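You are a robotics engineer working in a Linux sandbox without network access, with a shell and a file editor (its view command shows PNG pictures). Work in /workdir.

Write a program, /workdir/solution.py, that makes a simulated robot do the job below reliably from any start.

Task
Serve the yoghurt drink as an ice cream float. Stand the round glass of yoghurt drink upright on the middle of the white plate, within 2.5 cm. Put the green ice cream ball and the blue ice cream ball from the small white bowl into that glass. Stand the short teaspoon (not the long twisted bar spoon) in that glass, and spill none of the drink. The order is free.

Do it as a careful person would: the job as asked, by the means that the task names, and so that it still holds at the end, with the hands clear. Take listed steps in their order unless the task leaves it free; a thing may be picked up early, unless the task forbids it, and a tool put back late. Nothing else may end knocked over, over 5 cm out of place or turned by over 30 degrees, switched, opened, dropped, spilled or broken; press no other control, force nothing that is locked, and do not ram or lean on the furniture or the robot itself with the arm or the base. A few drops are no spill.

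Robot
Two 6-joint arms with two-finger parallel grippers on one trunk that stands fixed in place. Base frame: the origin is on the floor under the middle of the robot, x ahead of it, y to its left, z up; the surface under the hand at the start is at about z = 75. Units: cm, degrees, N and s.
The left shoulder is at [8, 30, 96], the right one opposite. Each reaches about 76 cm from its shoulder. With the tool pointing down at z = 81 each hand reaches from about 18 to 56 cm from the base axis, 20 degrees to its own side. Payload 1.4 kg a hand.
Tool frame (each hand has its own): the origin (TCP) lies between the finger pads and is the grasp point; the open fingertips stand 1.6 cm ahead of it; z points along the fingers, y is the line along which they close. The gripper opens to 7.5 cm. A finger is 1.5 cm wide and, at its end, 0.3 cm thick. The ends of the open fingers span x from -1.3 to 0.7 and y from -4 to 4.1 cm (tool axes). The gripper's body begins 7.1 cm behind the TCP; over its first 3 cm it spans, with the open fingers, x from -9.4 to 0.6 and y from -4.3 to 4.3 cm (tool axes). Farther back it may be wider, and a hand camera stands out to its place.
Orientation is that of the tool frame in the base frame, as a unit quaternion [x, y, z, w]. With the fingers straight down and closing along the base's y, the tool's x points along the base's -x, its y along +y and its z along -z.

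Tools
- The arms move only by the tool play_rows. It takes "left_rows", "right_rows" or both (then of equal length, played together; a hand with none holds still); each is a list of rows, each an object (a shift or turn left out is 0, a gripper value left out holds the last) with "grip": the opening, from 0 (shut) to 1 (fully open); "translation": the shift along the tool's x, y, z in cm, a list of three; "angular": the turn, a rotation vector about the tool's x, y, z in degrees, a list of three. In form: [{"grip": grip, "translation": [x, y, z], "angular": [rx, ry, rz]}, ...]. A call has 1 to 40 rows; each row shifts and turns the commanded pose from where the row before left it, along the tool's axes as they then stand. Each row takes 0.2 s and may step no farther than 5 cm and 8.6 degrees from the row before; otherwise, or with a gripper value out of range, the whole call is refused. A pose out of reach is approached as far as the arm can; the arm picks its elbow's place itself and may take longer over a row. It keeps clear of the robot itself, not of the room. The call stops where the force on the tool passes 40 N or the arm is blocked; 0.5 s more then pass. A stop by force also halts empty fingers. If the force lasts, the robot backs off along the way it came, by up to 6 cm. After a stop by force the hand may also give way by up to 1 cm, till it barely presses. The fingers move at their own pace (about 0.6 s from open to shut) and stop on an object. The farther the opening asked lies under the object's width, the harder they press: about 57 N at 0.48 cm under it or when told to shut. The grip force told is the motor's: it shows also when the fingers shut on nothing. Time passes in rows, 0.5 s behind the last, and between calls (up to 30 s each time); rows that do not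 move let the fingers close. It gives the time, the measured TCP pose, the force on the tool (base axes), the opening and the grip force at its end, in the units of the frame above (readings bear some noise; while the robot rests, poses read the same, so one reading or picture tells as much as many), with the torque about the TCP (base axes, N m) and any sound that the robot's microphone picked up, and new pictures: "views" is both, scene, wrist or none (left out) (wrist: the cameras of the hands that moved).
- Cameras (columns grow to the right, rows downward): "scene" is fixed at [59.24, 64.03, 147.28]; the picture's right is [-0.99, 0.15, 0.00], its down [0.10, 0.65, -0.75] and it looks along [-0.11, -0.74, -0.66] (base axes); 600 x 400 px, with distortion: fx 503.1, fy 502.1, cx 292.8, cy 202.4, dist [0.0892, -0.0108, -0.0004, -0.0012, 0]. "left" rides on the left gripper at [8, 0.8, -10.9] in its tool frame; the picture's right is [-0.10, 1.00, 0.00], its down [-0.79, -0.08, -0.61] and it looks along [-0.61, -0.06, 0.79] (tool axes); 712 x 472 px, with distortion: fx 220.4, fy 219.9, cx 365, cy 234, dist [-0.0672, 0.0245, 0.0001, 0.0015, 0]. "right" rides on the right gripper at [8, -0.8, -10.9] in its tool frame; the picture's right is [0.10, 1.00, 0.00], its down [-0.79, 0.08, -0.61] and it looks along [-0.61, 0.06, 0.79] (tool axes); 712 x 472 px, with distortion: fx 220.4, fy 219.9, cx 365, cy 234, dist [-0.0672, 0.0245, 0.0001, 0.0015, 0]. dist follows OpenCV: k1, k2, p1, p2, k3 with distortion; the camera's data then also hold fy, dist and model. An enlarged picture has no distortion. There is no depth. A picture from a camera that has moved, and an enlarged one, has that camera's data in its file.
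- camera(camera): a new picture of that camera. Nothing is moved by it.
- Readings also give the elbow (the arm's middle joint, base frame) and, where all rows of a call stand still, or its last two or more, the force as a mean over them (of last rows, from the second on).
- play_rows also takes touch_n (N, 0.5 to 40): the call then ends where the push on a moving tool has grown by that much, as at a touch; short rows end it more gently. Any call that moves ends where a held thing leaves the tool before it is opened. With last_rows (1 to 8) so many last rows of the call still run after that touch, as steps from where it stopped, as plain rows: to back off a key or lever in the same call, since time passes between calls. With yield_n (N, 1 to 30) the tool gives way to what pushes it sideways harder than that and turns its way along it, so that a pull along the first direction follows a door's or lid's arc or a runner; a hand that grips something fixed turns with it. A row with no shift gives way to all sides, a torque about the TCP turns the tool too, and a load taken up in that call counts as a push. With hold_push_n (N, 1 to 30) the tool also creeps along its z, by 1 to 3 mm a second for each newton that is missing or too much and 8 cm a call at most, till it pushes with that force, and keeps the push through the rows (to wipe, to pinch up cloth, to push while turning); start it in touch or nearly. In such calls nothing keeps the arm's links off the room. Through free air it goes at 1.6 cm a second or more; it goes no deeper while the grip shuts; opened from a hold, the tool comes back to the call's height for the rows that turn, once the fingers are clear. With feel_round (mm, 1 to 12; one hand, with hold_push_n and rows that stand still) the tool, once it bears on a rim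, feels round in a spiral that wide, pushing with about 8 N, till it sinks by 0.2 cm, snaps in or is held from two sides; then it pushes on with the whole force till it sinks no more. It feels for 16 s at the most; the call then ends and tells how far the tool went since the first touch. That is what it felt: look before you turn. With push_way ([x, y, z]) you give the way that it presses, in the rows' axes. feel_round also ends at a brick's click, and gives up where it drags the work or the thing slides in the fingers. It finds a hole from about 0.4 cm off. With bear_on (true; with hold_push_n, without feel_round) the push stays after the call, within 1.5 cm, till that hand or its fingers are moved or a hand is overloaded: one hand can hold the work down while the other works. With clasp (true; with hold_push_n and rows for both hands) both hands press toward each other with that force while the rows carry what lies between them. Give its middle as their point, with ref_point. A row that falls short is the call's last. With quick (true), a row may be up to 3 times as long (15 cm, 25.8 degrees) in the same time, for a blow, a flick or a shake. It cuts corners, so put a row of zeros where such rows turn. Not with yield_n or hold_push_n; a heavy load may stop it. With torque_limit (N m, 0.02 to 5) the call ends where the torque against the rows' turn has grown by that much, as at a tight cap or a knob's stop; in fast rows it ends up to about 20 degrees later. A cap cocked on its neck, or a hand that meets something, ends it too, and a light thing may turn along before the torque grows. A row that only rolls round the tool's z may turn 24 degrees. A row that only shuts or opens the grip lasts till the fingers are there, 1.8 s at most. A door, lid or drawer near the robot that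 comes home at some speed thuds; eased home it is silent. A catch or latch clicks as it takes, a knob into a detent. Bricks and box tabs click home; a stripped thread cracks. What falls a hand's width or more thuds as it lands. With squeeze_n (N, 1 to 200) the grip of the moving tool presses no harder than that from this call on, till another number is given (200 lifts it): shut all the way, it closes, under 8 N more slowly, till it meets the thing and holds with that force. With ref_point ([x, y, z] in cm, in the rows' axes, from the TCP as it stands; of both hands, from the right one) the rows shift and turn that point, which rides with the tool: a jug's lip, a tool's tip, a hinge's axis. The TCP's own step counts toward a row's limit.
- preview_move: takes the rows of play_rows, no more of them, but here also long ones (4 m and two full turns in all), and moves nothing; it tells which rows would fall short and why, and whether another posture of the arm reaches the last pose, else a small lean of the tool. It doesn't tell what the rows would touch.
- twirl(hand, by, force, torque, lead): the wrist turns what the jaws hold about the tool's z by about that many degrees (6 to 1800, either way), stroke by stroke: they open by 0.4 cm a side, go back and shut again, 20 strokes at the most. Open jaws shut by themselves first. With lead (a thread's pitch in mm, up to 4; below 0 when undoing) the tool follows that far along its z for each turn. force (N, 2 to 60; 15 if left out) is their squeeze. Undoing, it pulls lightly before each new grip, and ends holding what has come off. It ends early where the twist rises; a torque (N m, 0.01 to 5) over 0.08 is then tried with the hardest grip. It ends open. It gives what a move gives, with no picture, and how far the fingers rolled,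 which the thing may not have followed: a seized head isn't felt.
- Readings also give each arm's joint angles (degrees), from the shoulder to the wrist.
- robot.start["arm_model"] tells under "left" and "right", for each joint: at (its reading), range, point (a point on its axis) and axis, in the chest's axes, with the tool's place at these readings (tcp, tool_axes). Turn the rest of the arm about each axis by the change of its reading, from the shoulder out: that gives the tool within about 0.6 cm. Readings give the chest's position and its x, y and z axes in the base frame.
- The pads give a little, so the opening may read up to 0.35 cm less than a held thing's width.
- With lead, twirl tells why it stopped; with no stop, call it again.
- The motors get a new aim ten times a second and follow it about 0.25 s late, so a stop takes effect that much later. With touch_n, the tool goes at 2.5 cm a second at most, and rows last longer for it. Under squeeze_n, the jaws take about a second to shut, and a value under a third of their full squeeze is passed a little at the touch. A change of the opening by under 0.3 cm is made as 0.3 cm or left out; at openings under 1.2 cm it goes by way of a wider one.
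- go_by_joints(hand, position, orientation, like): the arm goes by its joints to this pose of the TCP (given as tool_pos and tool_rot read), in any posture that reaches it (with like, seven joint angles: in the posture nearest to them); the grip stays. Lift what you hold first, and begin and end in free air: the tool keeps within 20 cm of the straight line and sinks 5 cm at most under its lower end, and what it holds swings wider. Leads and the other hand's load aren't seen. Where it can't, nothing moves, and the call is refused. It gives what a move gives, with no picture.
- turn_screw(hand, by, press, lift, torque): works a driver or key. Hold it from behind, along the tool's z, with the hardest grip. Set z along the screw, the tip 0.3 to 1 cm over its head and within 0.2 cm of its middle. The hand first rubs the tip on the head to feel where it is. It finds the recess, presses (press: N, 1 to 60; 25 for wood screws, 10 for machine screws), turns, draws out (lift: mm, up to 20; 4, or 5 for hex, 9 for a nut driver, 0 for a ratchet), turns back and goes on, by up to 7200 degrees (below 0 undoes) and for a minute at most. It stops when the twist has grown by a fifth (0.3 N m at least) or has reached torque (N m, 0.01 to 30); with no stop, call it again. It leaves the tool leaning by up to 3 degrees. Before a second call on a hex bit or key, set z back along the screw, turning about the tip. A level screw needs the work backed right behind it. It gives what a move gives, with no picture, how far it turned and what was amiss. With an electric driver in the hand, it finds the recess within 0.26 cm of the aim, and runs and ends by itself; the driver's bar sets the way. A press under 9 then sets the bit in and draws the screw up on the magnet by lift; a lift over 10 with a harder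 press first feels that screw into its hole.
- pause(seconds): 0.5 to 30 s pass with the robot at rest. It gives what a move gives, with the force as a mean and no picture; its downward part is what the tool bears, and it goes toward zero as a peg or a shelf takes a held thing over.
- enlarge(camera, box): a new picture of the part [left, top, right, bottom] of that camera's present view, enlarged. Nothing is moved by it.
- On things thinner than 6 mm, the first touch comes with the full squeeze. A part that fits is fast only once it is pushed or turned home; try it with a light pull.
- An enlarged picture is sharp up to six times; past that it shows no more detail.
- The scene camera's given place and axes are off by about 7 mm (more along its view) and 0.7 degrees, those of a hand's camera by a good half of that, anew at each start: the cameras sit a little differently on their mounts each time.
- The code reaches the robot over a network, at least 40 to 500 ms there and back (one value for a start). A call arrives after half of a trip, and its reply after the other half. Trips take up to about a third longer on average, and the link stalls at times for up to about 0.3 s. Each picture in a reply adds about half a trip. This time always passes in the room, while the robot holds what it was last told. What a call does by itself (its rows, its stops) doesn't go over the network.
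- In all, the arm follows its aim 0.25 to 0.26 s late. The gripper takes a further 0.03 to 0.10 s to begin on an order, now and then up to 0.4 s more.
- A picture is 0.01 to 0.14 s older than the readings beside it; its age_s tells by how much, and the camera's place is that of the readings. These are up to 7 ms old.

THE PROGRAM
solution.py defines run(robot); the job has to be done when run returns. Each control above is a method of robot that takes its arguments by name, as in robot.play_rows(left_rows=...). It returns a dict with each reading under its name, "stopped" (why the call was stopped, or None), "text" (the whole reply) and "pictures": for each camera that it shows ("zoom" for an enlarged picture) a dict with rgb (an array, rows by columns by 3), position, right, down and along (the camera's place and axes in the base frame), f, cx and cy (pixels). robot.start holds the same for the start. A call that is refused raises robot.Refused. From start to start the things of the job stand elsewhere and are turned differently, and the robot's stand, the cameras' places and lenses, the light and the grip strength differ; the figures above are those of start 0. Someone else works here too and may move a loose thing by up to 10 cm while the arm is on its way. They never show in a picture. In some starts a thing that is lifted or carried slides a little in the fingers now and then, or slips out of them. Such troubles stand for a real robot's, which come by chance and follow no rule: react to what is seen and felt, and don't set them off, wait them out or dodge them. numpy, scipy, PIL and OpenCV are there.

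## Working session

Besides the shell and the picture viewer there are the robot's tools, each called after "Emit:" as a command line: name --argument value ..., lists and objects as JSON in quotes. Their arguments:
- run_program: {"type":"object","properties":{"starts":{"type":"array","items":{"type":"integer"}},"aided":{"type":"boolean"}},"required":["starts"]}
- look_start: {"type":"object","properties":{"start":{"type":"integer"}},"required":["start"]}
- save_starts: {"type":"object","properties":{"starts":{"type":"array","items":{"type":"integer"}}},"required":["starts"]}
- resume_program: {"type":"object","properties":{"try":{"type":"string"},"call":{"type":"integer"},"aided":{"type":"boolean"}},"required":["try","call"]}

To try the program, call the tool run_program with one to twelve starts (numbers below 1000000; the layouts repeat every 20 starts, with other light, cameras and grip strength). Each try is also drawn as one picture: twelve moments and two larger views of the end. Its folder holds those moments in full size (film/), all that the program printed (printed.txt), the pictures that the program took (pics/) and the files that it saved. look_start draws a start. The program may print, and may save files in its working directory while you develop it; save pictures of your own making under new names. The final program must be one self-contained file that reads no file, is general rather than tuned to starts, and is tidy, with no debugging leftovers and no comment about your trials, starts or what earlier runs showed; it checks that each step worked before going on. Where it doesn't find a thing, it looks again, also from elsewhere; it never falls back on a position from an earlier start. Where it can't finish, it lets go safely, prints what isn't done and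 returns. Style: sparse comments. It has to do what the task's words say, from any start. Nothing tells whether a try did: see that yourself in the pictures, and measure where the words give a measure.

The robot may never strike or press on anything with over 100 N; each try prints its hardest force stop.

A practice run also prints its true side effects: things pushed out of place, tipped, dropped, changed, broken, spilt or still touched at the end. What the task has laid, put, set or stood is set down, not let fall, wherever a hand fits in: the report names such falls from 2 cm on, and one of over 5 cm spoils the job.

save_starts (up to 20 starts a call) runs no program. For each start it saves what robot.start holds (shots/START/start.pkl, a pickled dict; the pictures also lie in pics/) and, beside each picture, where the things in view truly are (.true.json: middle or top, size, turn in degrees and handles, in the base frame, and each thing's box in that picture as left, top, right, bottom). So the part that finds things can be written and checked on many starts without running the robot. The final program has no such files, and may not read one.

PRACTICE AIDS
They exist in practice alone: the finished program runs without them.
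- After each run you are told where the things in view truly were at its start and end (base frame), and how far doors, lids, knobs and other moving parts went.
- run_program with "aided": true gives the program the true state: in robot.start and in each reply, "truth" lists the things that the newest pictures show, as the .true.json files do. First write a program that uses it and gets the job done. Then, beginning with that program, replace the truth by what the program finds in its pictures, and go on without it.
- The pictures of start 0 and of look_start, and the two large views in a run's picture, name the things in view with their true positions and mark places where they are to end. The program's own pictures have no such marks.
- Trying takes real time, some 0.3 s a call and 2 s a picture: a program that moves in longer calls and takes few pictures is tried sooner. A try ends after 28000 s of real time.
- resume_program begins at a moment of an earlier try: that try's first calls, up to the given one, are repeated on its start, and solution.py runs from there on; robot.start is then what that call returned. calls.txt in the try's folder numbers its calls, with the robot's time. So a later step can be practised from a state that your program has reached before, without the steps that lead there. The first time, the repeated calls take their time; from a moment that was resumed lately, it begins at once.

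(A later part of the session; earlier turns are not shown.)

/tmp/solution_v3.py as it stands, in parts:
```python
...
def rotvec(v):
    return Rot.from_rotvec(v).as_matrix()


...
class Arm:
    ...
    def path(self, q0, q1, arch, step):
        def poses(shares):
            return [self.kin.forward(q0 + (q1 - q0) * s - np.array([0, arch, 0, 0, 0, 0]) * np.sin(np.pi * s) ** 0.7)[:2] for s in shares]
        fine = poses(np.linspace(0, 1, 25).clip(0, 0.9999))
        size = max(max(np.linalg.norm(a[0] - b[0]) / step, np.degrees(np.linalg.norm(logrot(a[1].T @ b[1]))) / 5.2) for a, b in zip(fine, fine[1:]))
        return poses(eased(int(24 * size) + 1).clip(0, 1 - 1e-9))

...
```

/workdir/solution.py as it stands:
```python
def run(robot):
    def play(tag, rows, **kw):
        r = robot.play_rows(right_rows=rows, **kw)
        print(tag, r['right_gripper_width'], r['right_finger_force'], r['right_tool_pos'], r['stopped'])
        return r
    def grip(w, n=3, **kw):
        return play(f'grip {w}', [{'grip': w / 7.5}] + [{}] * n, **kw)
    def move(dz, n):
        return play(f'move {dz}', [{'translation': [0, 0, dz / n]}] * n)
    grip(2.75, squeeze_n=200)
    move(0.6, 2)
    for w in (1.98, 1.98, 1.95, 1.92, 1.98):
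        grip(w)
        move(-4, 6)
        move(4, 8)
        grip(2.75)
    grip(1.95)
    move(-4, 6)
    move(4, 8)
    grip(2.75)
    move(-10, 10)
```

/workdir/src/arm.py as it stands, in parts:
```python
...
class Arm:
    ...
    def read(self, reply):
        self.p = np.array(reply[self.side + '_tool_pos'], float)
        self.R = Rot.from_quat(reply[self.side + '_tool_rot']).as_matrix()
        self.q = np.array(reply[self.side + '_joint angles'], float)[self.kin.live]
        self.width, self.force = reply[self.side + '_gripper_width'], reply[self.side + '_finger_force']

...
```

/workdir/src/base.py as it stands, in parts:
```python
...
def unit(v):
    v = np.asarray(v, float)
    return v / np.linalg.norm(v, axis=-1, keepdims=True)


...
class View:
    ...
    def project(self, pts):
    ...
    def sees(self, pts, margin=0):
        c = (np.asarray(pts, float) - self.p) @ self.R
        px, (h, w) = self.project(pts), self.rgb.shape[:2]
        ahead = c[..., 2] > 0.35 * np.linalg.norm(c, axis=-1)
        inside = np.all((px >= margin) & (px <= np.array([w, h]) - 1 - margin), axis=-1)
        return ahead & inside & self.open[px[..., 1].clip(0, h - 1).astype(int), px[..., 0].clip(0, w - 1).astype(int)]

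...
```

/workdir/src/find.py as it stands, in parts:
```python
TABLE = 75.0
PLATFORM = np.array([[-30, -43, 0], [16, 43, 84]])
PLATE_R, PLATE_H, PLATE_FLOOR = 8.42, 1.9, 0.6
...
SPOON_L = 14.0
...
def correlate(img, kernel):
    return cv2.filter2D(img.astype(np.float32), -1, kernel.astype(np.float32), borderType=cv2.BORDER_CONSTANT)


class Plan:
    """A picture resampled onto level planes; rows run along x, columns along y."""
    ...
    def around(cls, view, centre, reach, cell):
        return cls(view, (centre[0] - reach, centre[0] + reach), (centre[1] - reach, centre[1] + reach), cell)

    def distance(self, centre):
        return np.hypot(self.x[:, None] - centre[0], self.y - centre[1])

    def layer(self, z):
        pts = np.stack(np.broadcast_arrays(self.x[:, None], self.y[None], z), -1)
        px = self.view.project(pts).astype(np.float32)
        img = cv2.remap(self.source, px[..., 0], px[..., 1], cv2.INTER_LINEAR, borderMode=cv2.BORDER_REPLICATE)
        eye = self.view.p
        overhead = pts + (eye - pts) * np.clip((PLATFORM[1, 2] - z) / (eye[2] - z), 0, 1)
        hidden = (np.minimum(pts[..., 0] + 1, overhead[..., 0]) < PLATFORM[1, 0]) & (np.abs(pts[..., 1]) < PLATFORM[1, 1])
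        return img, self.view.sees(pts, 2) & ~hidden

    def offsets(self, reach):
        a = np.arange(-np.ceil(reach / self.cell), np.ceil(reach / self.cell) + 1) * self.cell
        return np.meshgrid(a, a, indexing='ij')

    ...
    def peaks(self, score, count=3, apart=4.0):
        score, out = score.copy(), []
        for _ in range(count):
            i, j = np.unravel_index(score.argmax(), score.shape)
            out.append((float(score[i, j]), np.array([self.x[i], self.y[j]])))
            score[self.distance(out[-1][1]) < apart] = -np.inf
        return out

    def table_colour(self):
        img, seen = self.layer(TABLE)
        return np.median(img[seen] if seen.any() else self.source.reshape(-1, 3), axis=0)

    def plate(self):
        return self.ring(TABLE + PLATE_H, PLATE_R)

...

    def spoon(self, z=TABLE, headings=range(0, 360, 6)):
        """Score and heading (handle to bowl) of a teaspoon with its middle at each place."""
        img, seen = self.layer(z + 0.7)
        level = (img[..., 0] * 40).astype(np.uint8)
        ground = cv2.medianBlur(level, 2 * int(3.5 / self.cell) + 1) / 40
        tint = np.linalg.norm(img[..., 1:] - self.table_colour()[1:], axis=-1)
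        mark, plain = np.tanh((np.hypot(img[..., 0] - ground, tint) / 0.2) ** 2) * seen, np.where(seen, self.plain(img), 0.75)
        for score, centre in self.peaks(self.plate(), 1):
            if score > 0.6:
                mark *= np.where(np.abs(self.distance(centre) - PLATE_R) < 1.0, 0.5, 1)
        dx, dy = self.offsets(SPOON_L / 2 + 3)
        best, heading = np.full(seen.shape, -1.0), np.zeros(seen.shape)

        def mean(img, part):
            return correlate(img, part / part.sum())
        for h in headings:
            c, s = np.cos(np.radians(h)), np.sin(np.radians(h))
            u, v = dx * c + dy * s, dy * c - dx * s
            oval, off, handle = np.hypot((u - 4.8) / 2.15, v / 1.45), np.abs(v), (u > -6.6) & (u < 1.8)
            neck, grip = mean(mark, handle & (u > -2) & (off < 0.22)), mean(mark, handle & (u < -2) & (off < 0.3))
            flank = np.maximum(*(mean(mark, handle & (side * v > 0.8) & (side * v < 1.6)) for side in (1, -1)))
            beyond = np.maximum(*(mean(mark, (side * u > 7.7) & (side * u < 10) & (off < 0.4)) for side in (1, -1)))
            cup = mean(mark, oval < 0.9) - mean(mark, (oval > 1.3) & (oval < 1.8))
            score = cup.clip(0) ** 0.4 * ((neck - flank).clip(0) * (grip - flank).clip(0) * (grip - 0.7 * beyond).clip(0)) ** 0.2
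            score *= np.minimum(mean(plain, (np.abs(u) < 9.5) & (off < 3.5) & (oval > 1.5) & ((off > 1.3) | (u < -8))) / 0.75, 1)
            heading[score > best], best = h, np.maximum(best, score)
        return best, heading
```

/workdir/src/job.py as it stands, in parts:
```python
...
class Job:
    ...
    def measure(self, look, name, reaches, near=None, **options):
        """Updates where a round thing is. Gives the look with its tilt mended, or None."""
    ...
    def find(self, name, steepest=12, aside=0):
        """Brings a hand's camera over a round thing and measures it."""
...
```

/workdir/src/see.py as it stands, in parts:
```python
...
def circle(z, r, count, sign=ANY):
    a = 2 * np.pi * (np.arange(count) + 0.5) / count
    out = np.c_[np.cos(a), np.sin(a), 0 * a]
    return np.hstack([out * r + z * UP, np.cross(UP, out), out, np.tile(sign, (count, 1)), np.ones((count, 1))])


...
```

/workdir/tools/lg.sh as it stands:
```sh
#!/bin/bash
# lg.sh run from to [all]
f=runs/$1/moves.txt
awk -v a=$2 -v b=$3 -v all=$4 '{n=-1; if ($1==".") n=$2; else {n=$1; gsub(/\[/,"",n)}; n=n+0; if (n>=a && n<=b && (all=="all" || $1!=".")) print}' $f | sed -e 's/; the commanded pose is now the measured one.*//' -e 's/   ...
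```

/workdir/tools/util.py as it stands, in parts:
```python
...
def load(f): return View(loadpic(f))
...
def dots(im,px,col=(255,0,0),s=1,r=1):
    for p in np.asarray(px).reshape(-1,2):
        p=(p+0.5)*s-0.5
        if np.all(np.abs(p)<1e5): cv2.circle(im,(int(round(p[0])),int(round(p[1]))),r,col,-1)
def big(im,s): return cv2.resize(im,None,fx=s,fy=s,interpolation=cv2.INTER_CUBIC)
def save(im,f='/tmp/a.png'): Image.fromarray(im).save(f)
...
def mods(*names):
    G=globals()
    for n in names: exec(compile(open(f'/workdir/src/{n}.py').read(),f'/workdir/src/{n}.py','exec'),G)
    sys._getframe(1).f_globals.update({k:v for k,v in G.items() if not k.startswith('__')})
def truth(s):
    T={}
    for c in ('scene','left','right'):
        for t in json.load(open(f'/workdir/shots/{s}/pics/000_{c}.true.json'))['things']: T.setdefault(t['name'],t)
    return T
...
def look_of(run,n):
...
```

```bash
cd /workdir && cp /tmp/solution_v3.py solution.py && cat src/fit.py && cat > /tmp/sp_data.py <<'EOF'
import sys; sys.path.insert(0,'/workdir/tools')
from util import *
mods('base','find','fit','see')
data=[]
for d in sorted(glob.glob('/workdir/runs/01[0-3]_*')):
    run=os.path.basename(d)
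    try: F=pickle.load(open(d+'/fits.pkl','rb'))
    except Exception: continue
    seen={}
    for f in F:
        t=f['truth'].get('spoon')
        if f['name']=='glass' and 0.05<f['width']<1.2 and t and (f['n'] not in seen or f['score']>seen[f['n']]['score']): seen[f['n']]=f
    for n,f in seen.items():
        t=f['truth']['spoon']; g=f['truth']['glass']
        tool=rotvec([*f['tilt'],0])@f['tool']
        gc=np.array(g['centre'],float); gc[2]=g['foot_top_z'][0]
        off=f['foot']-gc
        y,ti=np.radians(t['yaw']),np.radians(t['tilt'])
        ax=np.array([np.cos(y)*np.cos(ti),np.sin(y)*np.cos(ti),-np.sin(ti)])
        c=tool.T@(np.array(t['centre'])+off-f['tcp']); a=tool.T@ax
        data.append((run,n,c,a))
        print(run,n,'w',f['width'],'sc',round(f['score'],2),'c',c,'ax',a,'ang',round(np.degrees(np.arctan2(a[2],a[0]))),'tip',c+7*a,'pitch',round(np.degrees(np.arccos(-tool[2,2]))), t['tilt'])
pickle.dump(data,open('/tmp/sp.pkl','wb'))
EOF
python3 /tmp/sp_data.py | awk '{k=$1; c[k]++; if (c[k]==1 || c[k]==3) print}' | cut -c1-150
```

```text
def linear(rgb):
    """Brightness, yellowness and greenness as parts of the picture's usual brightness."""
    r, g, b = rgb.astype(np.float32).transpose(2, 0, 1) / max(np.percentile(rgb[::4, ::4], 75), 60)
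    return np.dstack([(r + g + b) / 3, (r + g) / 2 - b, g - (r + b) / 2]).astype(np.float32)


def sample(img, px):
    px = px.astype(np.float32)
    return np.vstack([cv2.remap(img, px[i:i + 30000], None, cv2.INTER_LINEAR, borderMode=cv2.BORDER_REPLICATE) for i in range(0, len(px), 30000)])


def snap(sharp, soft, px, normal, sign, reach, floor):
    """The strongest step across each outline point that is no soft shadow: its place and its weight (0 to 1).

    sign holds the expected change of each channel along the normal; all zeros takes any step."""
    steps = np.linspace(-reach, reach, 2 * int(np.ceil(2 * reach)) + 1)
    along = np.stack([-normal[:, 1], normal[:, 0]], -1)
    line = px[:, None] + normal[:, None] * steps[None, :, None]

    def rise(img, shifts):
        slope = np.gradient(sum(sample(img, line + k * along[:, None]) for k in shifts) / len(shifts), steps, axis=1)
        return np.where(sign.any(axis=1)[:, None], np.einsum('nsc,nc->ns', slope, sign), np.linalg.norm(slope, axis=2)).clip(0)
    gain = (rise(sharp, (-3, -1.5, 0, 1.5, 3)) - rise(soft, (0,))).clip(0) * (1 - 0.4 * (steps / reach) ** 2)
    k = gain[:, 1:-1].argmax(1) + 1
    lo, top, hi = (gain[np.arange(len(px)), k + i] for i in (-1, 0, 1))
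    shift = steps[k] + (steps[1] - steps[0]) * np.clip(0.5 * (lo - hi) / np.minimum(lo - 2 * top + hi, -1e-9), -1, 1)
    return px + normal * shift[:, None], top ** 2 / (top ** 2 + floor ** 2) * (top >= np.maximum(lo, hi))


def fit_outline(view, outline, x0, mean, spread, reaches, floor=0.007, near=1.0):
    """Moves the parameters till outline(x) -> (pixels, normals, signs, visible) lies on the picture's edges.

    Gives the parameters and the share of the visible outline that found its edge."""
    x = np.array(x0, float)
    for reach in reaches:
        sigma = max(0.8, reach / 6)
        px, normal, sign, seen = outline(x)
        if seen.sum() < 12:
            return x, 0.0
        edge, weight = snap(view.smoothed(sigma), view.smoothed(2 * sigma + 2.5), px, normal, sign, reach, floor / np.sqrt(sigma))
        weight, scale = weight * seen, max(near * 0.7, reach / 4)
        for _ in range(4):
            miss = ((outline(x)[0] - edge) * normal).sum(1)
            J = np.array([((outline(x + d)[0] - edge) * normal).sum(1) - miss for d in np.diag(spread * 0.01)]).T / 0.01
            w = weight / (1 + (miss / scale) ** 2) ** 2 / scale ** 2 * 0.15
            x = x - spread * np.linalg.solve(J.T @ (J * w[:, None]) + np.eye(len(x)), J.T @ (w * miss) + (x - mean) / spread)
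    miss = ((outline(x)[0] - edge) * normal).sum(1)
    return x, float((weight * np.exp(-0.5 * (miss / near) ** 2)).sum() / seen.sum())


def trace(view, pts, tangent, outward):
    """Pixels of outline points and their normals, on the side that outward points to."""
    px = view.project(pts)
    t = unit(view.project(pts + 0.02 * tangent) - px + 1e-9)
    normal = np.stack([t[:, 1], -t[:, 0]], -1)
    side = ((view.project(pts + 0.02 * outward) - px) * normal).sum(1)
    return px, normal * np.where(side < 0, -1, 1)[:, None]
010_start17 115 w 0.2 sc 0.69 c [ 2.51 -0.27  1.38] ax [ 0.65 -0.01  0.76] ang 50 tip [ 7.04 -0.31  6.71] pitch 47 97
011_start0 117 w 0.67 sc 0.58 c [2.09 0.1  1.71] ax [0.9  0.01 0.44] ang 26 tip [8.39 0.15 4.76] pitch 49 75
011_start0 131 w 0.67 sc 0.65 c [2.07 0.09 1.71] ax [0.88 0.01 0.47] ang 28 tip [8.27 0.14 4.98] pitch 48 76
011_start1 136 w 0.71 sc 0.56 c [3.32 0.16 2.65] ax [ 0.87 -0.05  0.49] ang 29 tip [ 9.43 -0.17  6.05] pitch 49 78
011_start1 151 w 0.71 sc 0.62 c [ 3.13 -0.2   2.43] ax [ 0.87 -0.04  0.5 ] ang 30 tip [ 9.2  -0.5   5.89] pitch 48 78
011_start15 153 w 0.18 sc 0.64 c [2.45 0.04 2.04] ax [ 0.66 -0.01  0.75] ang 49 tip [ 7.06 -0.04  7.31] pitch 48 97
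011_start15 166 w 0.18 sc 0.68 c [ 2.78 -0.29  1.78] ax [ 0.63 -0.    0.78] ang 51 tip [ 7.19 -0.31  7.21] pitch 46 97
011_start16 118 w 0.18 sc 0.79 c [2.52 0.4  0.39] ax [ 0.89 -0.03  0.45] ang 27 tip [8.77 0.22 3.53] pitch 70 97
011_start16 136 w 0.18 sc 0.74 c [2.7  0.32 0.75] ax [ 0.9  -0.02  0.43] ang 25 tip [9.02 0.17 3.76] pitch 71 97
011_start19 116 w 0.15 sc 0.64 c [3.41 0.35 2.05] ax [0.92 0.03 0.39] ang 23 tip [9.86 0.58 4.76] pitch 70 93
011_start19 129 w 0.15 sc 0.61 c [3.6 0.7 1.6] ax [0.92 0.01 0.4 ] ang 24 tip [10.01  0.8   4.41] pitch 69 93
011_start4 126 w 0.71 sc 0.62 c [3.44 0.04 2.61] ax [ 0.86 -0.05  0.51] ang 31 tip [ 9.45 -0.3   6.19] pitch 48 78
011_start4 140 w 0.71 sc 0.66 c [ 3.36 -0.09  2.97] ax [ 0.84 -0.07  0.53] ang 32 tip [ 9.25 -0.58  6.71] pitch 46 78
011_start6 119 w 0.7 sc 0.62 c [ 3.43 -0.41  2.55] ax [ 0.88 -0.01  0.48] ang 29 tip [ 9.57 -0.48  5.92] pitch 45 74
011_start6 133 w 0.7 sc 0.67 c [ 3.03 -0.09  2.43] ax [ 0.87 -0.01  0.49] ang 30 tip [ 9.13 -0.17  5.88] pitch 45 75
011_start9 150 w 0.17 sc 0.62 c [2.34 0.27 3.14] ax [ 0.73 -0.    0.69] ang 44 tip [7.42 0.26 7.96] pitch 52 96
011_start9 166 w 0.17 sc 0.64 c [2.82 0.52 2.88] ax [ 0.69 -0.    0.73] ang 47 tip [7.63 0.5  7.96] pitch 49 96
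013_start10 185 w 0.74 sc 0.64 c [3.61 0.27 2.94] ax [0.89 0.04 0.46] ang 27 tip [9.83 0.58 6.14] pitch 47 74
013_start10 197 w 0.74 sc 0.65 c [3.44 0.42 2.63] ax [0.89 0.05 0.45] ang 27 tip [9.67 0.77 5.8 ] pitch 47 74
013_start11 262 w 0.76 sc 0.6 c [3.88 0.12 2.83] ax [0.85 0.01 0.53] ang 32 tip [9.84 0.16 6.51] pitch 47 79
013_start11 273 w 0.76 sc 0.66 c [3.65 0.04 2.92] ax [ 0.85 -0.    0.53] ang 32 tip [9.59 0.03 6.62] pitch 47 79
013_start13 218 w 0.71 sc 0.56 c [ 3.82 -0.23  1.93] ax [ 0.9  -0.05  0.43] ang 26 tip [10.12 -0.61  4.95] pitch 50 76
013_start13 230 w 0.71 sc 0.59 c [ 3.66 -0.1   2.16] ax [ 0.89 -0.06  0.45] ang 27 tip [ 9.89 -0.55  5.32] pitch 50 77
013_start19 258 w 0.75 sc 0.58 c [ 3.64 -0.12  3.2 ] ax [ 0.9  -0.02  0.44] ang 26 tip [ 9.91 -0.24  6.3 ] pitch 47 73
013_start19 270 w 0.75 sc 0.69 c [3.42 0.2  2.58] ax [ 0.89 -0.01  0.45] ang 27 tip [9.66 0.14 5.74] pitch 48 74
013_start2 247 w 0.73 sc 0.55 c [4.1  0.02 3.94] ax [ 0.9  -0.03  0.44] ang 26 tip [10.38 -0.22  7.01] pitch 54 78
013_start3 302 w 0.74 sc 0.57 c [ 3.73 -0.16  2.76] ax [ 0.92 -0.06  0.4 ] ang 24 tip [10.14 -0.59  5.55] pitch 54 77
013_start3 316 w 0.74 sc 0.7 c [ 3.69 -0.13  2.54] ax [ 0.91 -0.05  0.4 ] ang 24 tip [10.09 -0.52  5.34] pitch 53 77
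013_start5 217 w 0.78 sc 0.64 c [3.94 0.5  3.62] ax [0.84 0.01 0.55] ang 33 tip [9.79 0.54 7.46] pitch 50 83
013_start5 233 w 0.78 sc 0.7 c [ 4.   -0.09  3.52] ax [ 0.84 -0.    0.55] ang 33 tip [ 9.85 -0.12  7.36] pitch 49 82
013_start6 204 w 0.77 sc 0.62 c [ 3.26 -0.27  3.58] ax [ 0.89 -0.02  0.45] ang 27 tip [ 9.51 -0.41  6.71] pitch 48 75
013_start6 217 w 0.77 sc 0.63 c [ 3.35 -0.06  3.43] ax [ 0.89 -0.02  0.46] ang 27 tip [ 9.58 -0.18  6.61] pitch 48 75
013_start7 204 w 0.78 sc 0.46 c [3.57 0.18 4.25] ax [0.89 0.06 0.46] ang 27 tip [9.77 0.57 7.47] pitch 46 73
013_start7 208 w 0.78 sc 0.6 c [3.62 0.41 3.39] ax [0.88 0.05 0.47] ang 28 tip [9.8  0.78 6.65] pitch 45 72
013_start8 272 w 0.75 sc 0.58 c [3.59 0.29 3.44] ax [ 0.88 -0.02  0.47] ang 28 tip [9.77 0.16 6.73] pitch 48 76
013_start8 283 w 0.75 sc 0.63 c [ 3.42 -0.11  2.74] ax [0.87 0.   0.49] ang 29 tip [ 9.53 -0.08  6.15] pitch 48 77
013_start9 221 w 0.79 sc 0.6 c [ 4.13 -0.01  3.95] ax [ 0.88 -0.04  0.47] ang 28 tip [10.3  -0.27  7.24] pitch 50 78
013_start9 235 w 0.79 sc 0.6 c [4.23 0.17 3.22] ax [ 0.87 -0.02  0.49] ang 29 tip [10.33  0.02  6.63] pitch 49 78
```

```bash
cd /workdir && cat > /tmp/sp_view.py <<'EOF'
import sys; sys.path.insert(0,'/workdir/tools')
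from util import *
mods('base','find','fit','see')
data=pickle.load(open('/tmp/sp.pkl','rb'))
ims=[]; last=None; cnt={}
for run,n,c,a in data:
    cnt[run]=cnt.get(run,0)+1
    if cnt[run]!=2 or not (run.startswith('013') or run in('011_start15','011_start16','011_start0')): continue
    L,F=look_of(run,n)
    side=np.array([0,1,0.]); t=np.linspace(0,2*np.pi,40)
    pts=np.vstack([c+np.outer(4.8+2.15*np.cos(t),a)+np.outer(1.45*np.sin(t),side), c+np.outer(np.linspace(-7,2.6,12),a)])
    px=L.project(L.tcp+pts@L.tool.T)
    im=big(L.rgb[:230,290:420],2); dots(im,px-[290,0],s=2)
    cv2.putText(im,f'{run[2:3]}/{run[9:]}#{n}',(4,450),0,0.5,(255,255,0),1); ims.append(im)
ims=ims[:14]
while len(ims)%7: ims.append(ims[0]*0)
save(np.vstack([np.hstack(ims[i:i+7]) for i in range(0,len(ims),7)]))
EOF
python3 /tmp/sp_view.py
```

```text
(no output)
```

View /tmp/a.png

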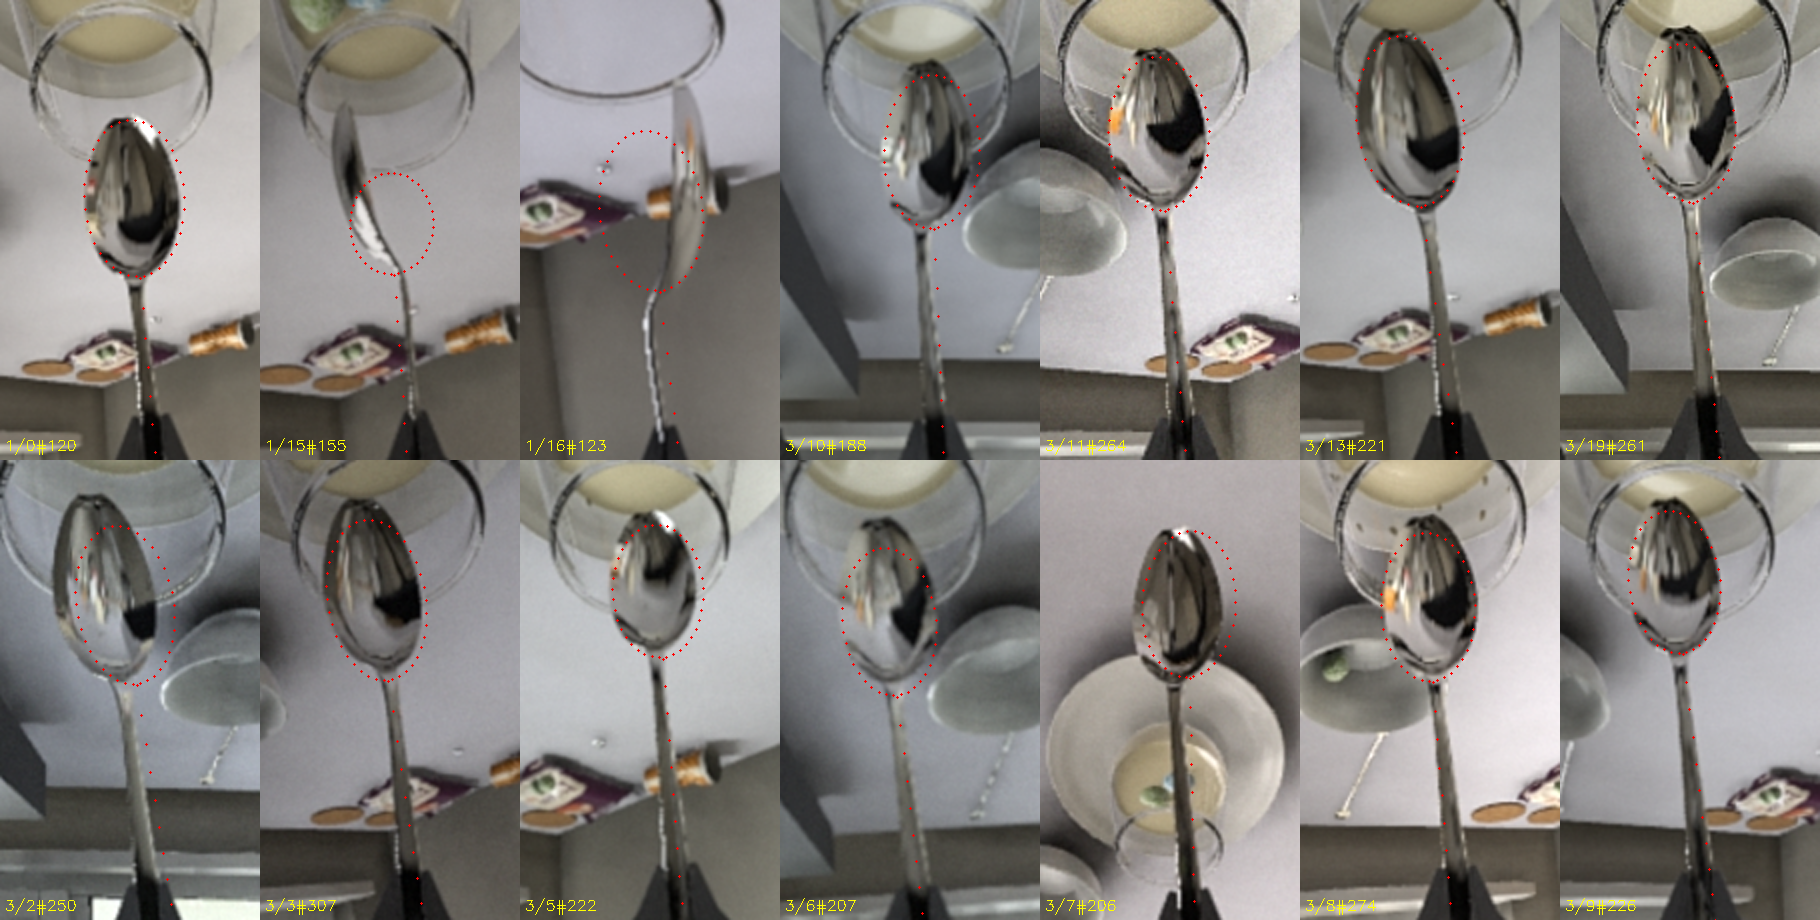

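```bash
cd /workdir && cat > /tmp/sp_fit.py <<'EOF'
import sys; sys.path.insert(0,'/workdir/tools')
from util import *
mods('base','find','fit','see')
data=pickle.load(open('/tmp/sp.pkl','rb'))
def scoop_outline(axis, side):
    rows = circle(0, 1, 70)
    u, v = rows[:, :2].T
    pts = np.outer(2.17 * u, axis) + np.outer(1.42 * v * (1 - 0.12 * u), side)
    rows[:, :9] = np.c_[pts, unit(np.roll(pts, -1, 0) - np.roll(pts, 1, 0)), unit(pts)]
    return lambda eye: rows
GRIP=np.array([-0.4,0,1.15])
ims=[]; cnt={}; E=[]
for run,n,c,a in data:
    if not run.startswith('013'): continue
    cnt[run]=cnt.get(run,0)+1
    L,F=look_of(run,n)
    ang=np.radians(float(sys.argv[1])); axis=np.array([np.cos(ang),0,np.sin(ang)]); scoop=GRIP+9.2*axis
    for reach in (1.0,0.5):
        axis=unit(scoop-GRIP)
        p,_,sc=L.measure(scoop_outline(L.tool@axis,L.tool[:,1]),L.tcp+L.tool@scoop,reach,height=reach,lean=0.01)
        scoop=L.tool.T@(p-L.tcp)
    axis=unit(scoop-GRIP); tip=scoop+2.2*axis
    E.append(tip-(c+7*a))
    print(run,n,'score',round(sc,2),'tip',tip,'true',c+7*a,'err',E[-1],'len',round(np.linalg.norm(scoop-GRIP),2),'ang',round(np.degrees(np.arctan2(axis[2],axis[0]))),round(np.degrees(np.arctan2(a[2],a[0]))))
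    if cnt[run]==2 or (cnt[run]==3 and len(ims)<14 and run[-1] in '69'):
        im=big(L.rgb[:230,290:420],2); dots(im,L.debug[0][0]-[290,0],s=2)
        cv2.putText(im,f'{run[2:3]}/{run[9:]}#{n}',(4,450),0,0.5,(255,255,0),1); ims.append(im)
print(np.mean(E,0),np.std(E,0))
ims=ims[:14]
while len(ims)%7: ims.append(ims[0]*0)
save(np.vstack([np.hstack(ims[i:i+7]) for i in range(0,len(ims),7)]))
EOF
time python3 /tmp/sp_fit.py 28
```

```text
013_start10 185 score 0.73 tip [10.16  0.58  6.53] true [9.83 0.58 6.14] err [ 0.32 -0.    0.38] len 9.66 ang 27 27
013_start10 188 score 0.74 tip [10.15  0.6   6.53] true [9.8  0.75 6.01] err [ 0.35 -0.15  0.52] len 9.66 ang 27 27
013_start10 197 score 0.56 tip [10.79  1.94  6.39] true [9.67 0.77 5.8 ] err [1.12 1.17 0.58] len 10.31 ang 25 27
013_start11 262 score 0.85 tip [9.95 0.06 6.84] true [9.84 0.16 6.51] err [ 0.11 -0.09  0.33] len 9.61 ang 29 32
013_start11 264 score 0.84 tip [9.93 0.05 6.73] true [9.7  0.12 6.47] err [ 0.23 -0.07  0.26] len 9.54 ang 28 32
013_start11 273 score 0.84 tip [9.93 0.05 6.81] true [9.59 0.03 6.62] err [0.34 0.02 0.19] len 9.58 ang 29 32
013_start13 218 score 0.73 tip [10.47 -0.64  6.07] true [10.12 -0.61  4.95] err [ 0.35 -0.04  1.12] len 9.75 ang 24 26
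013_start13 221 score 0.71 tip [10.48 -0.66  6.11] true [10.22 -0.47  5.27] err [ 0.26 -0.19  0.85] len 9.77 ang 25 26
013_start13 230 score 0.72 tip [10.49 -0.67  6.18] true [ 9.89 -0.55  5.32] err [ 0.6  -0.12  0.86] len 9.82 ang 25 27
013_start13 275 score 0.58 tip [9.88 0.13 7.6 ] true [14.81 -2.93 18.85] err [ -4.93   3.06 -11.26] len 9.94 ang 32 41
013_start13 278 score 0.6 tip [9.88 0.14 7.59] true [16.86 -1.78 15.11] err [-6.98  1.92 -7.52] len 9.93 ang 32 44
013_start13 288 score 0.59 tip [9.88 0.15 7.64] true [15.47 -1.52  9.44] err [-5.59  1.67 -1.8 ] len 9.96 ang 32 43
013_start19 258 score 0.76 tip [10.32  0.06  6.64] true [ 9.91 -0.24  6.3 ] err [0.41 0.3  0.33] len 9.84 ang 27 26
013_start19 261 score 0.78 tip [10.32  0.05  6.63] true [9.86 0.03 6.06] err [0.45 0.03 0.57] len 9.84 ang 27 26
013_start19 270 score 0.78 tip [10.32 -0.    6.67] true [9.66 0.14 5.74] err [ 0.66 -0.14  0.93] len 9.86 ang 27 27
013_start2 247 score 0.65 tip [11.   -0.66  6.01] true [10.38 -0.22  7.01] err [ 0.62 -0.44 -1.  ] len 10.21 ang 23 26
013_start2 250 score 0.83 tip [10.9  -0.58  5.45] true [10.23 -0.05  5.88] err [ 0.67 -0.53 -0.42] len 9.91 ang 21 23
013_start3 302 score 0.72 tip [10.53 -0.6   6.46] true [10.14 -0.59  5.55] err [ 0.39 -0.    0.91] len 9.96 ang 26 24
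013_start3 307 score 0.75 tip [10.51 -0.58  6.31] true [ 9.98 -0.43  5.67] err [ 0.53 -0.15  0.63] len 9.88 ang 25 23
013_start3 316 score 0.75 tip [10.53 -0.61  6.39] true [10.09 -0.52  5.34] err [ 0.44 -0.09  1.06] len 9.94 ang 26 24
013_start5 217 score 0.77 tip [10.09 -0.12  8.01] true [9.79 0.54 7.46] err [ 0.29 -0.66  0.56] len 10.33 ang 33 33
013_start5 222 score 0.79 tip [10.08 -0.1   8.04] true [9.78 0.11 7.54] err [ 0.3  -0.21  0.5 ] len 10.35 ang 33 35
013_start5 233 score 0.74 tip [10.26 -0.09  7.65] true [ 9.85 -0.12  7.36] err [0.41 0.02 0.28] len 10.28 ang 31 33
013_start6 204 score 0.83 tip [10.09 -0.22  6.06] true [ 9.51 -0.41  6.71] err [ 0.58  0.19 -0.66] len 9.38 ang 25 27
013_start6 207 score 0.89 tip [10.08 -0.19  6.1 ] true [ 9.51 -0.25  6.91] err [ 0.57  0.06 -0.81] len 9.39 ang 25 27
013_start6 217 score 0.82 tip [10.12 -0.14  6.01] true [ 9.58 -0.18  6.61] err [ 0.54  0.05 -0.6 ] len 9.39 ang 25 27
013_start7 204 score 0.71 tip [10.27  0.5   6.84] true [9.77 0.57 7.47] err [ 0.5  -0.06 -0.63] len 9.91 ang 28 27
013_start7 206 score 0.76 tip [10.35  0.53  7.55] true [10.24  0.95  6.8 ] err [ 0.1  -0.41  0.75] len 10.32 ang 31 30
013_start7 208 score 0.72 tip [10.32  0.48  6.8 ] true [9.8  0.78 6.65] err [ 0.52 -0.3   0.15] len 9.93 ang 28 28
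013_start7 212 score 0.71 tip [10.22  0.48  6.8 ] true [9.9  0.62 7.12] err [ 0.31 -0.13 -0.32] len 9.84 ang 28 30
013_start7 221 score 0.72 tip [10.33  0.41  6.51] true [9.9  0.39 6.57] err [ 0.44  0.02 -0.06] len 9.81 ang 27 31
013_start8 272 score 0.84 tip [ 9.97 -0.11  6.26] true [9.77 0.16 6.73] err [ 0.2  -0.27 -0.47] len 9.36 ang 26 28
013_start8 274 score 0.88 tip [ 9.97 -0.09  6.17] true [ 9.62 -0.14  6.37] err [ 0.36  0.05 -0.19] len 9.33 ang 26 29
013_start8 283 score 0.84 tip [ 9.97 -0.06  6.17] true [ 9.53 -0.08  6.15] err [0.44 0.02 0.02] len 9.32 ang 26 29
013_start9 221 score 0.87 tip [10.72 -0.04  6.64] true [10.3  -0.27  7.24] err [ 0.42  0.22 -0.61] len 10.2 ang 26 28
013_start9 226 score 0.85 tip [10.72 -0.04  6.62] true [10.55 -0.12  7.21] err [ 0.17  0.08 -0.59] len 10.19 ang 26 29
013_start9 235 score 0.86 tip [10.71 -0.04  6.64] true [10.33  0.02  6.63] err [ 0.38 -0.06  0.01] len 10.2 ang 26 29
[-0.08  0.13 -0.41] [1.73 0.7  2.28]
real	0m15.203s
user	0m14.458s
sys	0m0.919s
```

```bash
cd /workdir && grep -h "out of reach" runs/013_*/moves.txt | grep "^ " | sed -e 's/.*n=/n=/' -e 's/lag.*w=/w=/' | cut -c1-260 | head -20; tools/lg.sh 013_start7 200 212; python3 - <<'EOF'
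import json,glob
S={}
for f in glob.glob('/workdir/shots/*/pics/000_*.true.json'):
    for t in json.load(open(f))['things']:
        S.setdefault(t['name'],[]).append((*t['centre'][:2],t['foot_top_z'][1],*t['size']))
import numpy as np
np.set_printoptions(precision=1,suppress=True,linewidth=200)
for k,v in S.items():
    v=np.array(v); print(k.ljust(24),len(v),'min',v.min(0),'max',v.max(0))
EOF
```

```text
n=4 p=[19.38 18.18 92.58] w=7.49 0.0  ["left hand out of reach, approached as far as the arm can: row 3 (row 3: the arm would meet the robot's body; short by 1.4 cm and 1.0 degrees)"]
n=6 p=[16.66 16.77 92.19] w=7.49 0.0  ["left hand out of reach, approached as far as the arm can: row 6 (row 6: the arm would meet the robot's body; short by 0.4 cm and 0.0 degrees)"]
n=4 p=[19.98 18.67 92.62] w=7.49 0.0  ["left hand out of reach, approached as far as the arm can: row 3 (row 3: the arm would meet the robot's body; short by 1.8 cm and 2.0 degrees)"]
n=6 p=[16.95 16.88 92.03] w=7.49 0.0  ["left hand out of reach, approached as far as the arm can: row 6 (row 6: the arm would meet the robot's body; short by 0.5 cm and 0.0 degrees)"]
n=8 p=[ 14.39 -42.22  93.85] w=7.51 0.2  ["right hand out of reach, approached as far as the arm can: row 7 (row 7: the arm would meet the robot's body; short by 1.1 cm and 0.0 degrees)"]
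n=6 p=[16.36 16.3  91.94] w=7.49 0.0  ["left hand out of reach, approached as far as the arm can: row 6 (row 6: the arm would meet the robot's body; short by 0.5 cm and 0.0 degrees)"]
n=9 p=[ 15.36 -28.14  97.26] w=7.51 0.0  ["right hand out of reach, approached as far as the arm can: row 7 (row 7: the arm would meet the robot's body; short by 0.4 cm and 0.0 degrees)"]
n=8 p=[ 14.91 -37.34  96.07] w=7.51 0.2  ["right hand out of reach, approached as far as the arm can: row 7 (row 7: the arm would meet the robot's body; short by 2.1 cm and 0.0 degrees)"]
n=7 p=[14.45 39.62 95.2 ] w=7.44 0.1  ["left hand out of reach, approached as far as the arm can: row 7 (row 7: the arm would meet the robot's body; short by 2.0 cm and 1.0 degrees)"]
n=9 p=[ 15.68 -30.58  97.21] w=7.51 0.1  ["right hand out of reach, approached as far as the arm can: row 7 (row 7: the arm would meet the robot's body; short by 0.8 cm and 0.0 degrees)"]
n=8 p=[14.95 39.16 95.12] w=7.44 0.1  ["left hand out of reach, approached as far as the arm can: row 7 (row 7: the arm would meet the robot's body; short by 1.0 cm and 0.0 degrees)"]
n=8 p=[ 14.99 -36.05  96.51] w=7.51 0.2  ["right hand out of reach, approached as far as the arm can: row 7 (row 7: the arm would meet the robot's body; short by 1.8 cm and 0.0 degrees)"]
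n=7 p=[14.45 39.34 95.27] w=7.44 0.2  ["left hand out of reach, approached as far as the arm can: row 6 (row 6: the arm would meet the robot's body; short by 0.3 cm and 0.0 degrees)"]
n=8 p=[ 15.65 -34.84  96.48] w=7.51 0.1  ["right hand out of reach, approached as far as the arm can: row 7 (row 7: the arm would meet the robot's body; short by 2.6 cm and 1.0 degrees)"]
[204 318s] fit glass [40.43 -6.38 75.87] tilt [-0.3 -0.4] score 0.29 d=[-1.37 0.42 0.27] tcp [38.06 -2.7 98.55]
[204 318s] fit glass [42.02 -9.34 77.13] tilt [3. 1.9] score 0.46 d=[ 0.22 -2.54 1.53] tcp [38.06 -2.7 98.55]
[206 322s] fit glass [41.41 -8.43 76.36] tilt [4.4 4. ] score 0.64 d=[-0.39 -1.63 0.76] tcp [37.34 -1.95 97.03]
[206 322s] trouble the glass has moved
[208 324s] fit glass [41.66 -8.72 77.71] tilt [3.8 1.9] score 0.6 d=[-0.14 -1.92 2.11] tcp [38.11 -4.71 98.35]
[208 324s] TRUE spoon [38.5, -2.3, 91.3] yaw 119.0 tilt 72 [84.3, 98.3]
[212 328s] fit glass [41.48 -8.58 77.4 ] tilt [5.7 3.1] score 0.58 d=[-0.32 -1.78 1.8 ] tcp [41.36 -8.79 99.57]
[212 328s] TRUE spoon [41.8, -6.5, 92.5] yaw 119.0 tilt 73 [85.5, 99.5]Traceback (most recent call last):
  File "<stdin>", line 5, in <module>
KeyError: 'centre'
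```

```bash
cd /workdir && python3 - <<'EOF'
import json,glob
S={}
for f in glob.glob('/workdir/shots/*/pics/000_*.true.json'):
    for t in json.load(open(f))['things']:
        if 'centre' not in t: S.setdefault('?'+t['name'],[]).append((0,)); last=t; continue
        S.setdefault(t['name'],[]).append((*t['centre'][:2],t['foot_top_z'][1],*t['size']))
import numpy as np
np.set_printoptions(precision=1,suppress=True,linewidth=200)
for k,v in S.items():
    v=np.array(v); print(k.ljust(24),len(v),'min',v.min(0),'max',v.max(0))
print(last)
EOF
```

```text
Traceback (most recent call last):
  File "<stdin>", line 6, in <module>
KeyError: 'foot_top_z'
```

```bash
cd /workdir && python3 - <<'EOF'
import json,glob
print(json.load(open('/workdir/shots/0/pics/000_scene.true.json'))['things'][0])
S={}
for f in glob.glob('/workdir/shots/*/pics/000_*.true.json'):
    for t in json.load(open(f))['things']:
        c=t.get('centre') or t.get('top')
        S.setdefault(t['name'],[]).append((*c[:2],t['foot_top_z'][1] if 'foot_top_z' in t else c[2],*(list(t['size'])+[0,0])[:3]))
import numpy as np
np.set_printoptions(precision=1,suppress=True,linewidth=200)
for k,v in S.items():
    v=np.array(v); print(k.ljust(22),len(v),v.min(0),v.max(0))
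EOF
```

```text
{'name': 'round glass', 'centre': [70.2, -5.9, 79.6], 'size': [8.1, 8.0, 9.2], 'yaw': -90.0, 'tilt': 0, 'foot_top_z': [75.0, 84.2], 'box': [162, 213, 207, 271]}Traceback (most recent call last):
  File "<stdin>", line 7, in <module>
KeyError: 'size'
```

```bash
cd /workdir && python3 - <<'EOF'
import json,glob
S={}
for f in glob.glob('/workdir/shots/*/pics/000_*.true.json'):
    for t in json.load(open(f))['things']:
        if 'size' not in t: continue
        c=t.get('centre') or t.get('top')
        S.setdefault(t['name'],[]).append((*c[:2],t['foot_top_z'][1] if 'foot_top_z' in t else c[2],*(list(t['size'])+[0,0])[:3]))
import numpy as np
np.set_printoptions(precision=1,suppress=True,linewidth=200)
for k,v in S.items():
    v=np.array(v); print(k.ljust(22),len(v),v.min(0),v.max(0))
EOF
```

```text
round glass            180 [ 70.2 -15.9  84.2   8.1   8.    9.2] [75.2 34.9 84.2  8.1  8.   9.2]
side plate             180 [ 25.4 -16.3  77.   17.   16.7   2. ] [47.7 14.2 77.  17.  16.7  2. ]
green ice cream ball   180 [ 33.  -36.   77.9   2.4   2.4   2.4] [59.4 -5.7 77.9  2.4  2.4  2.4]
blue ice cream ball    180 [ 35.  -32.   77.9   2.4   2.4   2.4] [58.  -1.4 77.9  2.4  2.4  2.4]
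teaspoon               180 [21.8 -1.6 76.4 14.   2.9  1.4] [46.3 32.  76.4 14.   2.9  1.4]
glass                  171 [ 70.2 -15.9  75.4   4.8   4.8   0. ] [75.2 34.9 75.4  4.8  4.8  0. ]
small bowl             180 [ 34.  -34.   79.7  11.6  11.6   4.7] [58.7 -3.5 79.7 11.6 11.6  4.7]
mug                    180 [23.  24.5 84.5 11.6  7.8  9.5] [47.  44.5 84.5 11.6  7.8  9.5]
opened yoghurt bottle  57 [40.  25.  84.7  4.6  4.6  9.7] [61.5 47.  84.7  4.6  4.6  9.7]
tall glass             120 [17.  35.  90.   6.4  6.2 15. ] [49.  55.  90.   6.4  6.2 15. ]
paper straw            813 [ 4.6 43.1 95.7 19.7  0.6  0.6] [50.  68.6 95.7 19.7  0.6  0.6]
bar spoon              51 [ 38.  -45.   75.7  29.    2.4   0.7] [ 38.  -40.   75.7  29.    2.4   0.7]
coaster                36 [ 65.5 -50.5  75.6  10.   10.    0.6] [ 77.5 -50.5  75.6  10.   10.    0.6]
squeezed yoghurt bottle 21 [ 78.2 -18.8  79.9   4.6   4.5   9.7] [ 78.2 -18.8  79.9   4.6   4.5   9.7]
crumpled foil lid      42 [ 47.3 -21.1  76.4   2.    1.6   1.1] [67.1 44.8 76.5  2.   1.6  1.1]
```

```bash
cd /workdir && mkdir -p bak/v3 && cp src/{base,find,fit,see,arm,room,dev,job}.py bak/v3/ && python3 - <<'EOF'
s=open('/workdir/src/find.py').read()
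old=s[s.index("    def layer(self, z):"):s.index("    def offsets(")]
new='''    def points(self, z):
        return np.stack(np.broadcast_arrays(self.x[:, None], self.y[None], z), -1)

    def covered(self, z):
        """How far each place lies behind the edge of the robot's platform, as the camera sees it."""
        pts, eye = self.points(z), self.view.p
        overhead = pts + (eye - pts) * np.clip((PLATFORM[1, 2] - z) / (eye[2] - z), 0, 1)
        return np.minimum(PLATFORM[1, 0] - np.minimum(pts[..., 0] + 1, overhead[..., 0]), PLATFORM[1, 1] - np.abs(overhead[..., 1]))

    def layer(self, z):
        pts = self.points(z)
        px = self.view.project(pts).astype(np.float32)
        img = cv2.remap(self.source, px[..., 0], px[..., 1], cv2.INTER_LINEAR, borderMode=cv2.BORDER_REPLICATE)
        return img, self.view.sees(pts, 2) & (self.covered(z) < 0)

'''
s=s.replace(old,new)
old=s[s.index("    def spoon(self"):]
new='''    def spoon(self, z=TABLE, headings=range(0, 360, 6)):
        """Score and heading (handle to bowl) of a teaspoon with its middle at each place. A part may lie under the platform."""
        (img, seen), depth = self.layer(z + 0.7), self.covered(z + 0.7)
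        shown, under = self.view.sees(self.points(z + 0.7), 2), depth > -0.5
        level = (img[..., 0] * 40).astype(np.uint8)
        ground = cv2.medianBlur(level, 2 * int(3.5 / self.cell) + 1) / 40
        tint = np.linalg.norm(img[..., 1:] - self.table_colour()[1:], axis=-1)
        mark = np.tanh((np.hypot(img[..., 0] - ground, tint) / 0.2) ** 2) * shown * (depth < 1.2)
        for score, centre in self.peaks(self.plate(), 1):
            if score > 0.6:
                mark *= np.where(np.abs(self.distance(centre) - PLATE_R) < 1.0, 0.5, 1)
        metal, plain = np.where(under, 0.55, mark), np.where(seen & (depth < -2), self.plain(img), 0.75)
        dx, dy = self.offsets(SPOON_L / 2 + 5)
        best, heading = np.full(seen.shape, -1.0), np.zeros(seen.shape)

        def mean(img, part):
            return correlate(img, part / part.sum())
        for h in headings:
            c, s = np.cos(np.radians(h)), np.sin(np.radians(h))
            u, v = dx * c + dy * s, dy * c - dx * s
            oval, off, handle = np.hypot((u - 4.8) / 2.15, v / 1.45), np.abs(v), (u > -6.6) & (u < 1.8)
            neck, grip = mean(metal, handle & (u > -2) & (off < 0.22)), mean(metal, handle & (u < -2) & (off < 0.3))
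            flank = np.maximum(*(mean(mark, handle & (side * v > 0.8) & (side * v < 1.6)) for side in (1, -1)))
            beyond = np.maximum(*(mean(mark, (side * u > 7.7) & (side * u < 10) & (off < 0.4)) for side in (1, -1)))
            tail = (u < -8) & (u > -12)
            longer = mean(mark, tail & (off < 0.9)) - mean(mark, tail & (off > 0.9) & (off < 1.8))
            cup = mean(metal, oval < 0.9) - mean(mark, (oval > 1.3) & (oval < 1.8))
            score = cup.clip(0) ** 0.4 * ((neck - flank).clip(0) * (grip - flank).clip(0) * (grip - 0.7 * beyond).clip(0)) ** 0.2
            score *= np.minimum(mean(plain, (np.abs(u) < 9.5) & (off < 3.5) & (oval > 1.5) & ((off > 1.3) | (u < -8))) / 0.75, 1)
            score *= (1.5 - 7 * longer).clip(0, 1) * (4 - 5 * mean(under, (np.abs(u) < 7) & (off < 0.3))).clip(0, 1)
            heading[score > best], best = h, np.maximum(best, score)
        return best, heading
'''
s=s.replace(old,new)
open('/workdir/src/find.py','w').write(s)
EOF
cat > /tmp/sp_det.py <<'EOF'
import sys; sys.path.insert(0,'/workdir/tools')
from util import *
from multiprocessing import Pool
mods('base','find','fit','see')
def scene(s):
    v=load(f'/workdir/shots/{s}/pics/000_scene.png'); t=truth(s)['teaspoon']
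    P=Plan(v); sc,h=P.spoon(); d=P.distance(t['centre'])
    f=P.peaks(sc*(d>9),1)[0]
    return f"{s}:{(sc*(d<4)).max():.2f}/{f[0]:.2f}"+(f"@{f[1].round().astype(int)}" if f[0]>0.4 else '')
def hand(a):
    run,n=a
    L,F=look_of(run,n); f=[f for f in F if f['name']=='spoon'][0]; t=f['truth']['spoon']
    lying=t['tilt']<20
    near=np.r_[t['centre'][:2],75] if lying else f['foot']
    P=Plan.around(L,near,18,0.125); sc,h=P.spoon(); sc=sc*(P.distance(near)<7)
    i,j=np.unravel_index(sc.argmax(),sc.shape)
    return (run,n,lying,f['score'],sc[i,j],np.array([P.x[i],P.y[j]])-near[:2],(h[i,j]-t['yaw']+180)%360-180,f['tcp'][2])
if __name__=='__main__':
  with Pool(os.cpu_count()) as p:
    if 's' in sys.argv[1]: print(' '.join(p.map(scene,range(40))))
    if 'h' in sys.argv[1]:
        jobs=[]
        for d in sorted(glob.glob('/workdir/runs/013_*')):
            ns=sorted({f['n'] for f in pickle.load(open(d+'/fits.pkl','rb')) if f['name']=='spoon' and f['truth'].get('spoon')})
            jobs+=[(os.path.basename(d),n) for n in ns[:14]]
        R=p.map(hand,jobs)
        for r in R:
            if (not r[2] and max(r[3],r[4])>0.35) or (r[2] and (r[4]<0.58 or r[4]<r[3]-0.06 or abs(r[6])>10)): print(r[0][9:],r[1],'lying' if r[2] else 'NONE ',f'old {r[3]:.2f} new {r[4]:.2f}',r[5],r[6],round(r[7]))
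        print(len(R),np.mean([r[4]-r[3] for r in R if r[2]]))
EOF
nproc; time OMP_NUM_THREADS=1 python3 /tmp/sp_det.py sh
```

```text
2
0:0.67/0.42@[80 17] 1:0.58/0.53@[29 41] 2:0.69/0.55@[15 34] 3:0.63/0.38 4:0.61/0.43@[75 -3] 5:0.77/0.50@[15 -3] 6:0.81/0.40 7:0.65/0.54@[16 29] 8:0.70/0.50@[56 49] 9:0.83/0.39 10:0.75/0.38 11:0.53/0.43@[ 37 -46] 12:0.64/0.36 13:0.65/0.41@[ 15 -45] 14:0.69/0.44@[57 53] 15:0.54/0.40 16:0.73/0.36 17:0.74/0.44@[16  4] 18:0.66/0.37 19:0.66/0.41@[17  8] 20:0.68/0.33 21:0.61/0.52@[46  0] 22:0.65/0.42@[19  9] 23:0.76/0.54@[ 43 -41] 24:0.36/0.42@[ 52 -10] 25:0.74/0.47@[ 15 -35] 26:0.71/0.33 27:0.35/0.52@[32 36] 28:0.80/0.46@[17 -2] 29:0.86/0.54@[ 49 -17] 30:0.65/0.38 31:0.70/0.44@[ 37 -47] 32:0.69/0.48@[ 38 -45] 33:0.78/0.45@[ 32 -34] 34:0.75/0.52@[ 39 -46] 35:0.74/0.35 36:0.77/0.53@[20 54] 37:0.72/0.37 38:0.70/0.39 39:0.63/0.45@[ 16 -45]
10 142 lying old 0.57 new 0.55 [0.   0.25] -3.0 80
11 217 lying old 0.51 new 0.50 [-0.5   0.12] -5.0 87
13 199 lying old 0.00 new 0.33 [ 3.12 -0.62] -3.0 80
13 258 NONE  old 0.56 new 0.53 [ 0.25 -0.62] 108.0 93
13 262 NONE  old 0.61 new 0.47 [-0.12 -0.62] 108.0 87
13 264 NONE  old 0.65 new 0.65 [0. 0.] 102.0 81
14 167 lying old 0.54 new 0.54 [0.5  0.75] 2.0 92
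14 177 lying old 0.48 new 0.55 [0.5  0.75] 2.0 92
14 187 lying old 0.47 new 0.56 [0.5  0.25] 8.0 92
14 189 lying old 0.36 new 0.32 [-2.   -6.62] -118.0 91
14 195 lying old 0.30 new 0.32 [-2.   -6.62] -118.0 89
14 209 lying old 0.57 new 0.52 [0.62 1.  ] 2.0 92
19 215 lying old 0.57 new 0.57 [-0.25  0.12] -1.0 81
2 271 NONE  old 0.33 new 0.38 [0. 0.] -133.0 93
2 286 NONE  old 0.56 new 0.34 [-0.38 -6.88] -175.0 93
2 290 NONE  old 0.46 new 0.43 [ 0.75 -5.88] -121.0 93
2 305 NONE  old 0.52 new 0.36 [-0.62 -6.88] 179.0 94
2 309 NONE  old 0.43 new 0.43 [0.25 0.25] -121.0 94
3 366 NONE  old 0.20 new 0.49 [-4.12  3.12] -7.0 95
3 407 NONE  old 0.21 new 0.50 [-4.75  3.62] -7.0 95
7 193 lying old 0.78 new 0.71 [0.38 1.62] -1.0 81
8 260 lying old 0.75 new 0.67 [0.38 0.5 ] 1.0 80
85 0.014220887329429388
real	4m48.841s
user	9m20.150s
sys	0m2.945s
```

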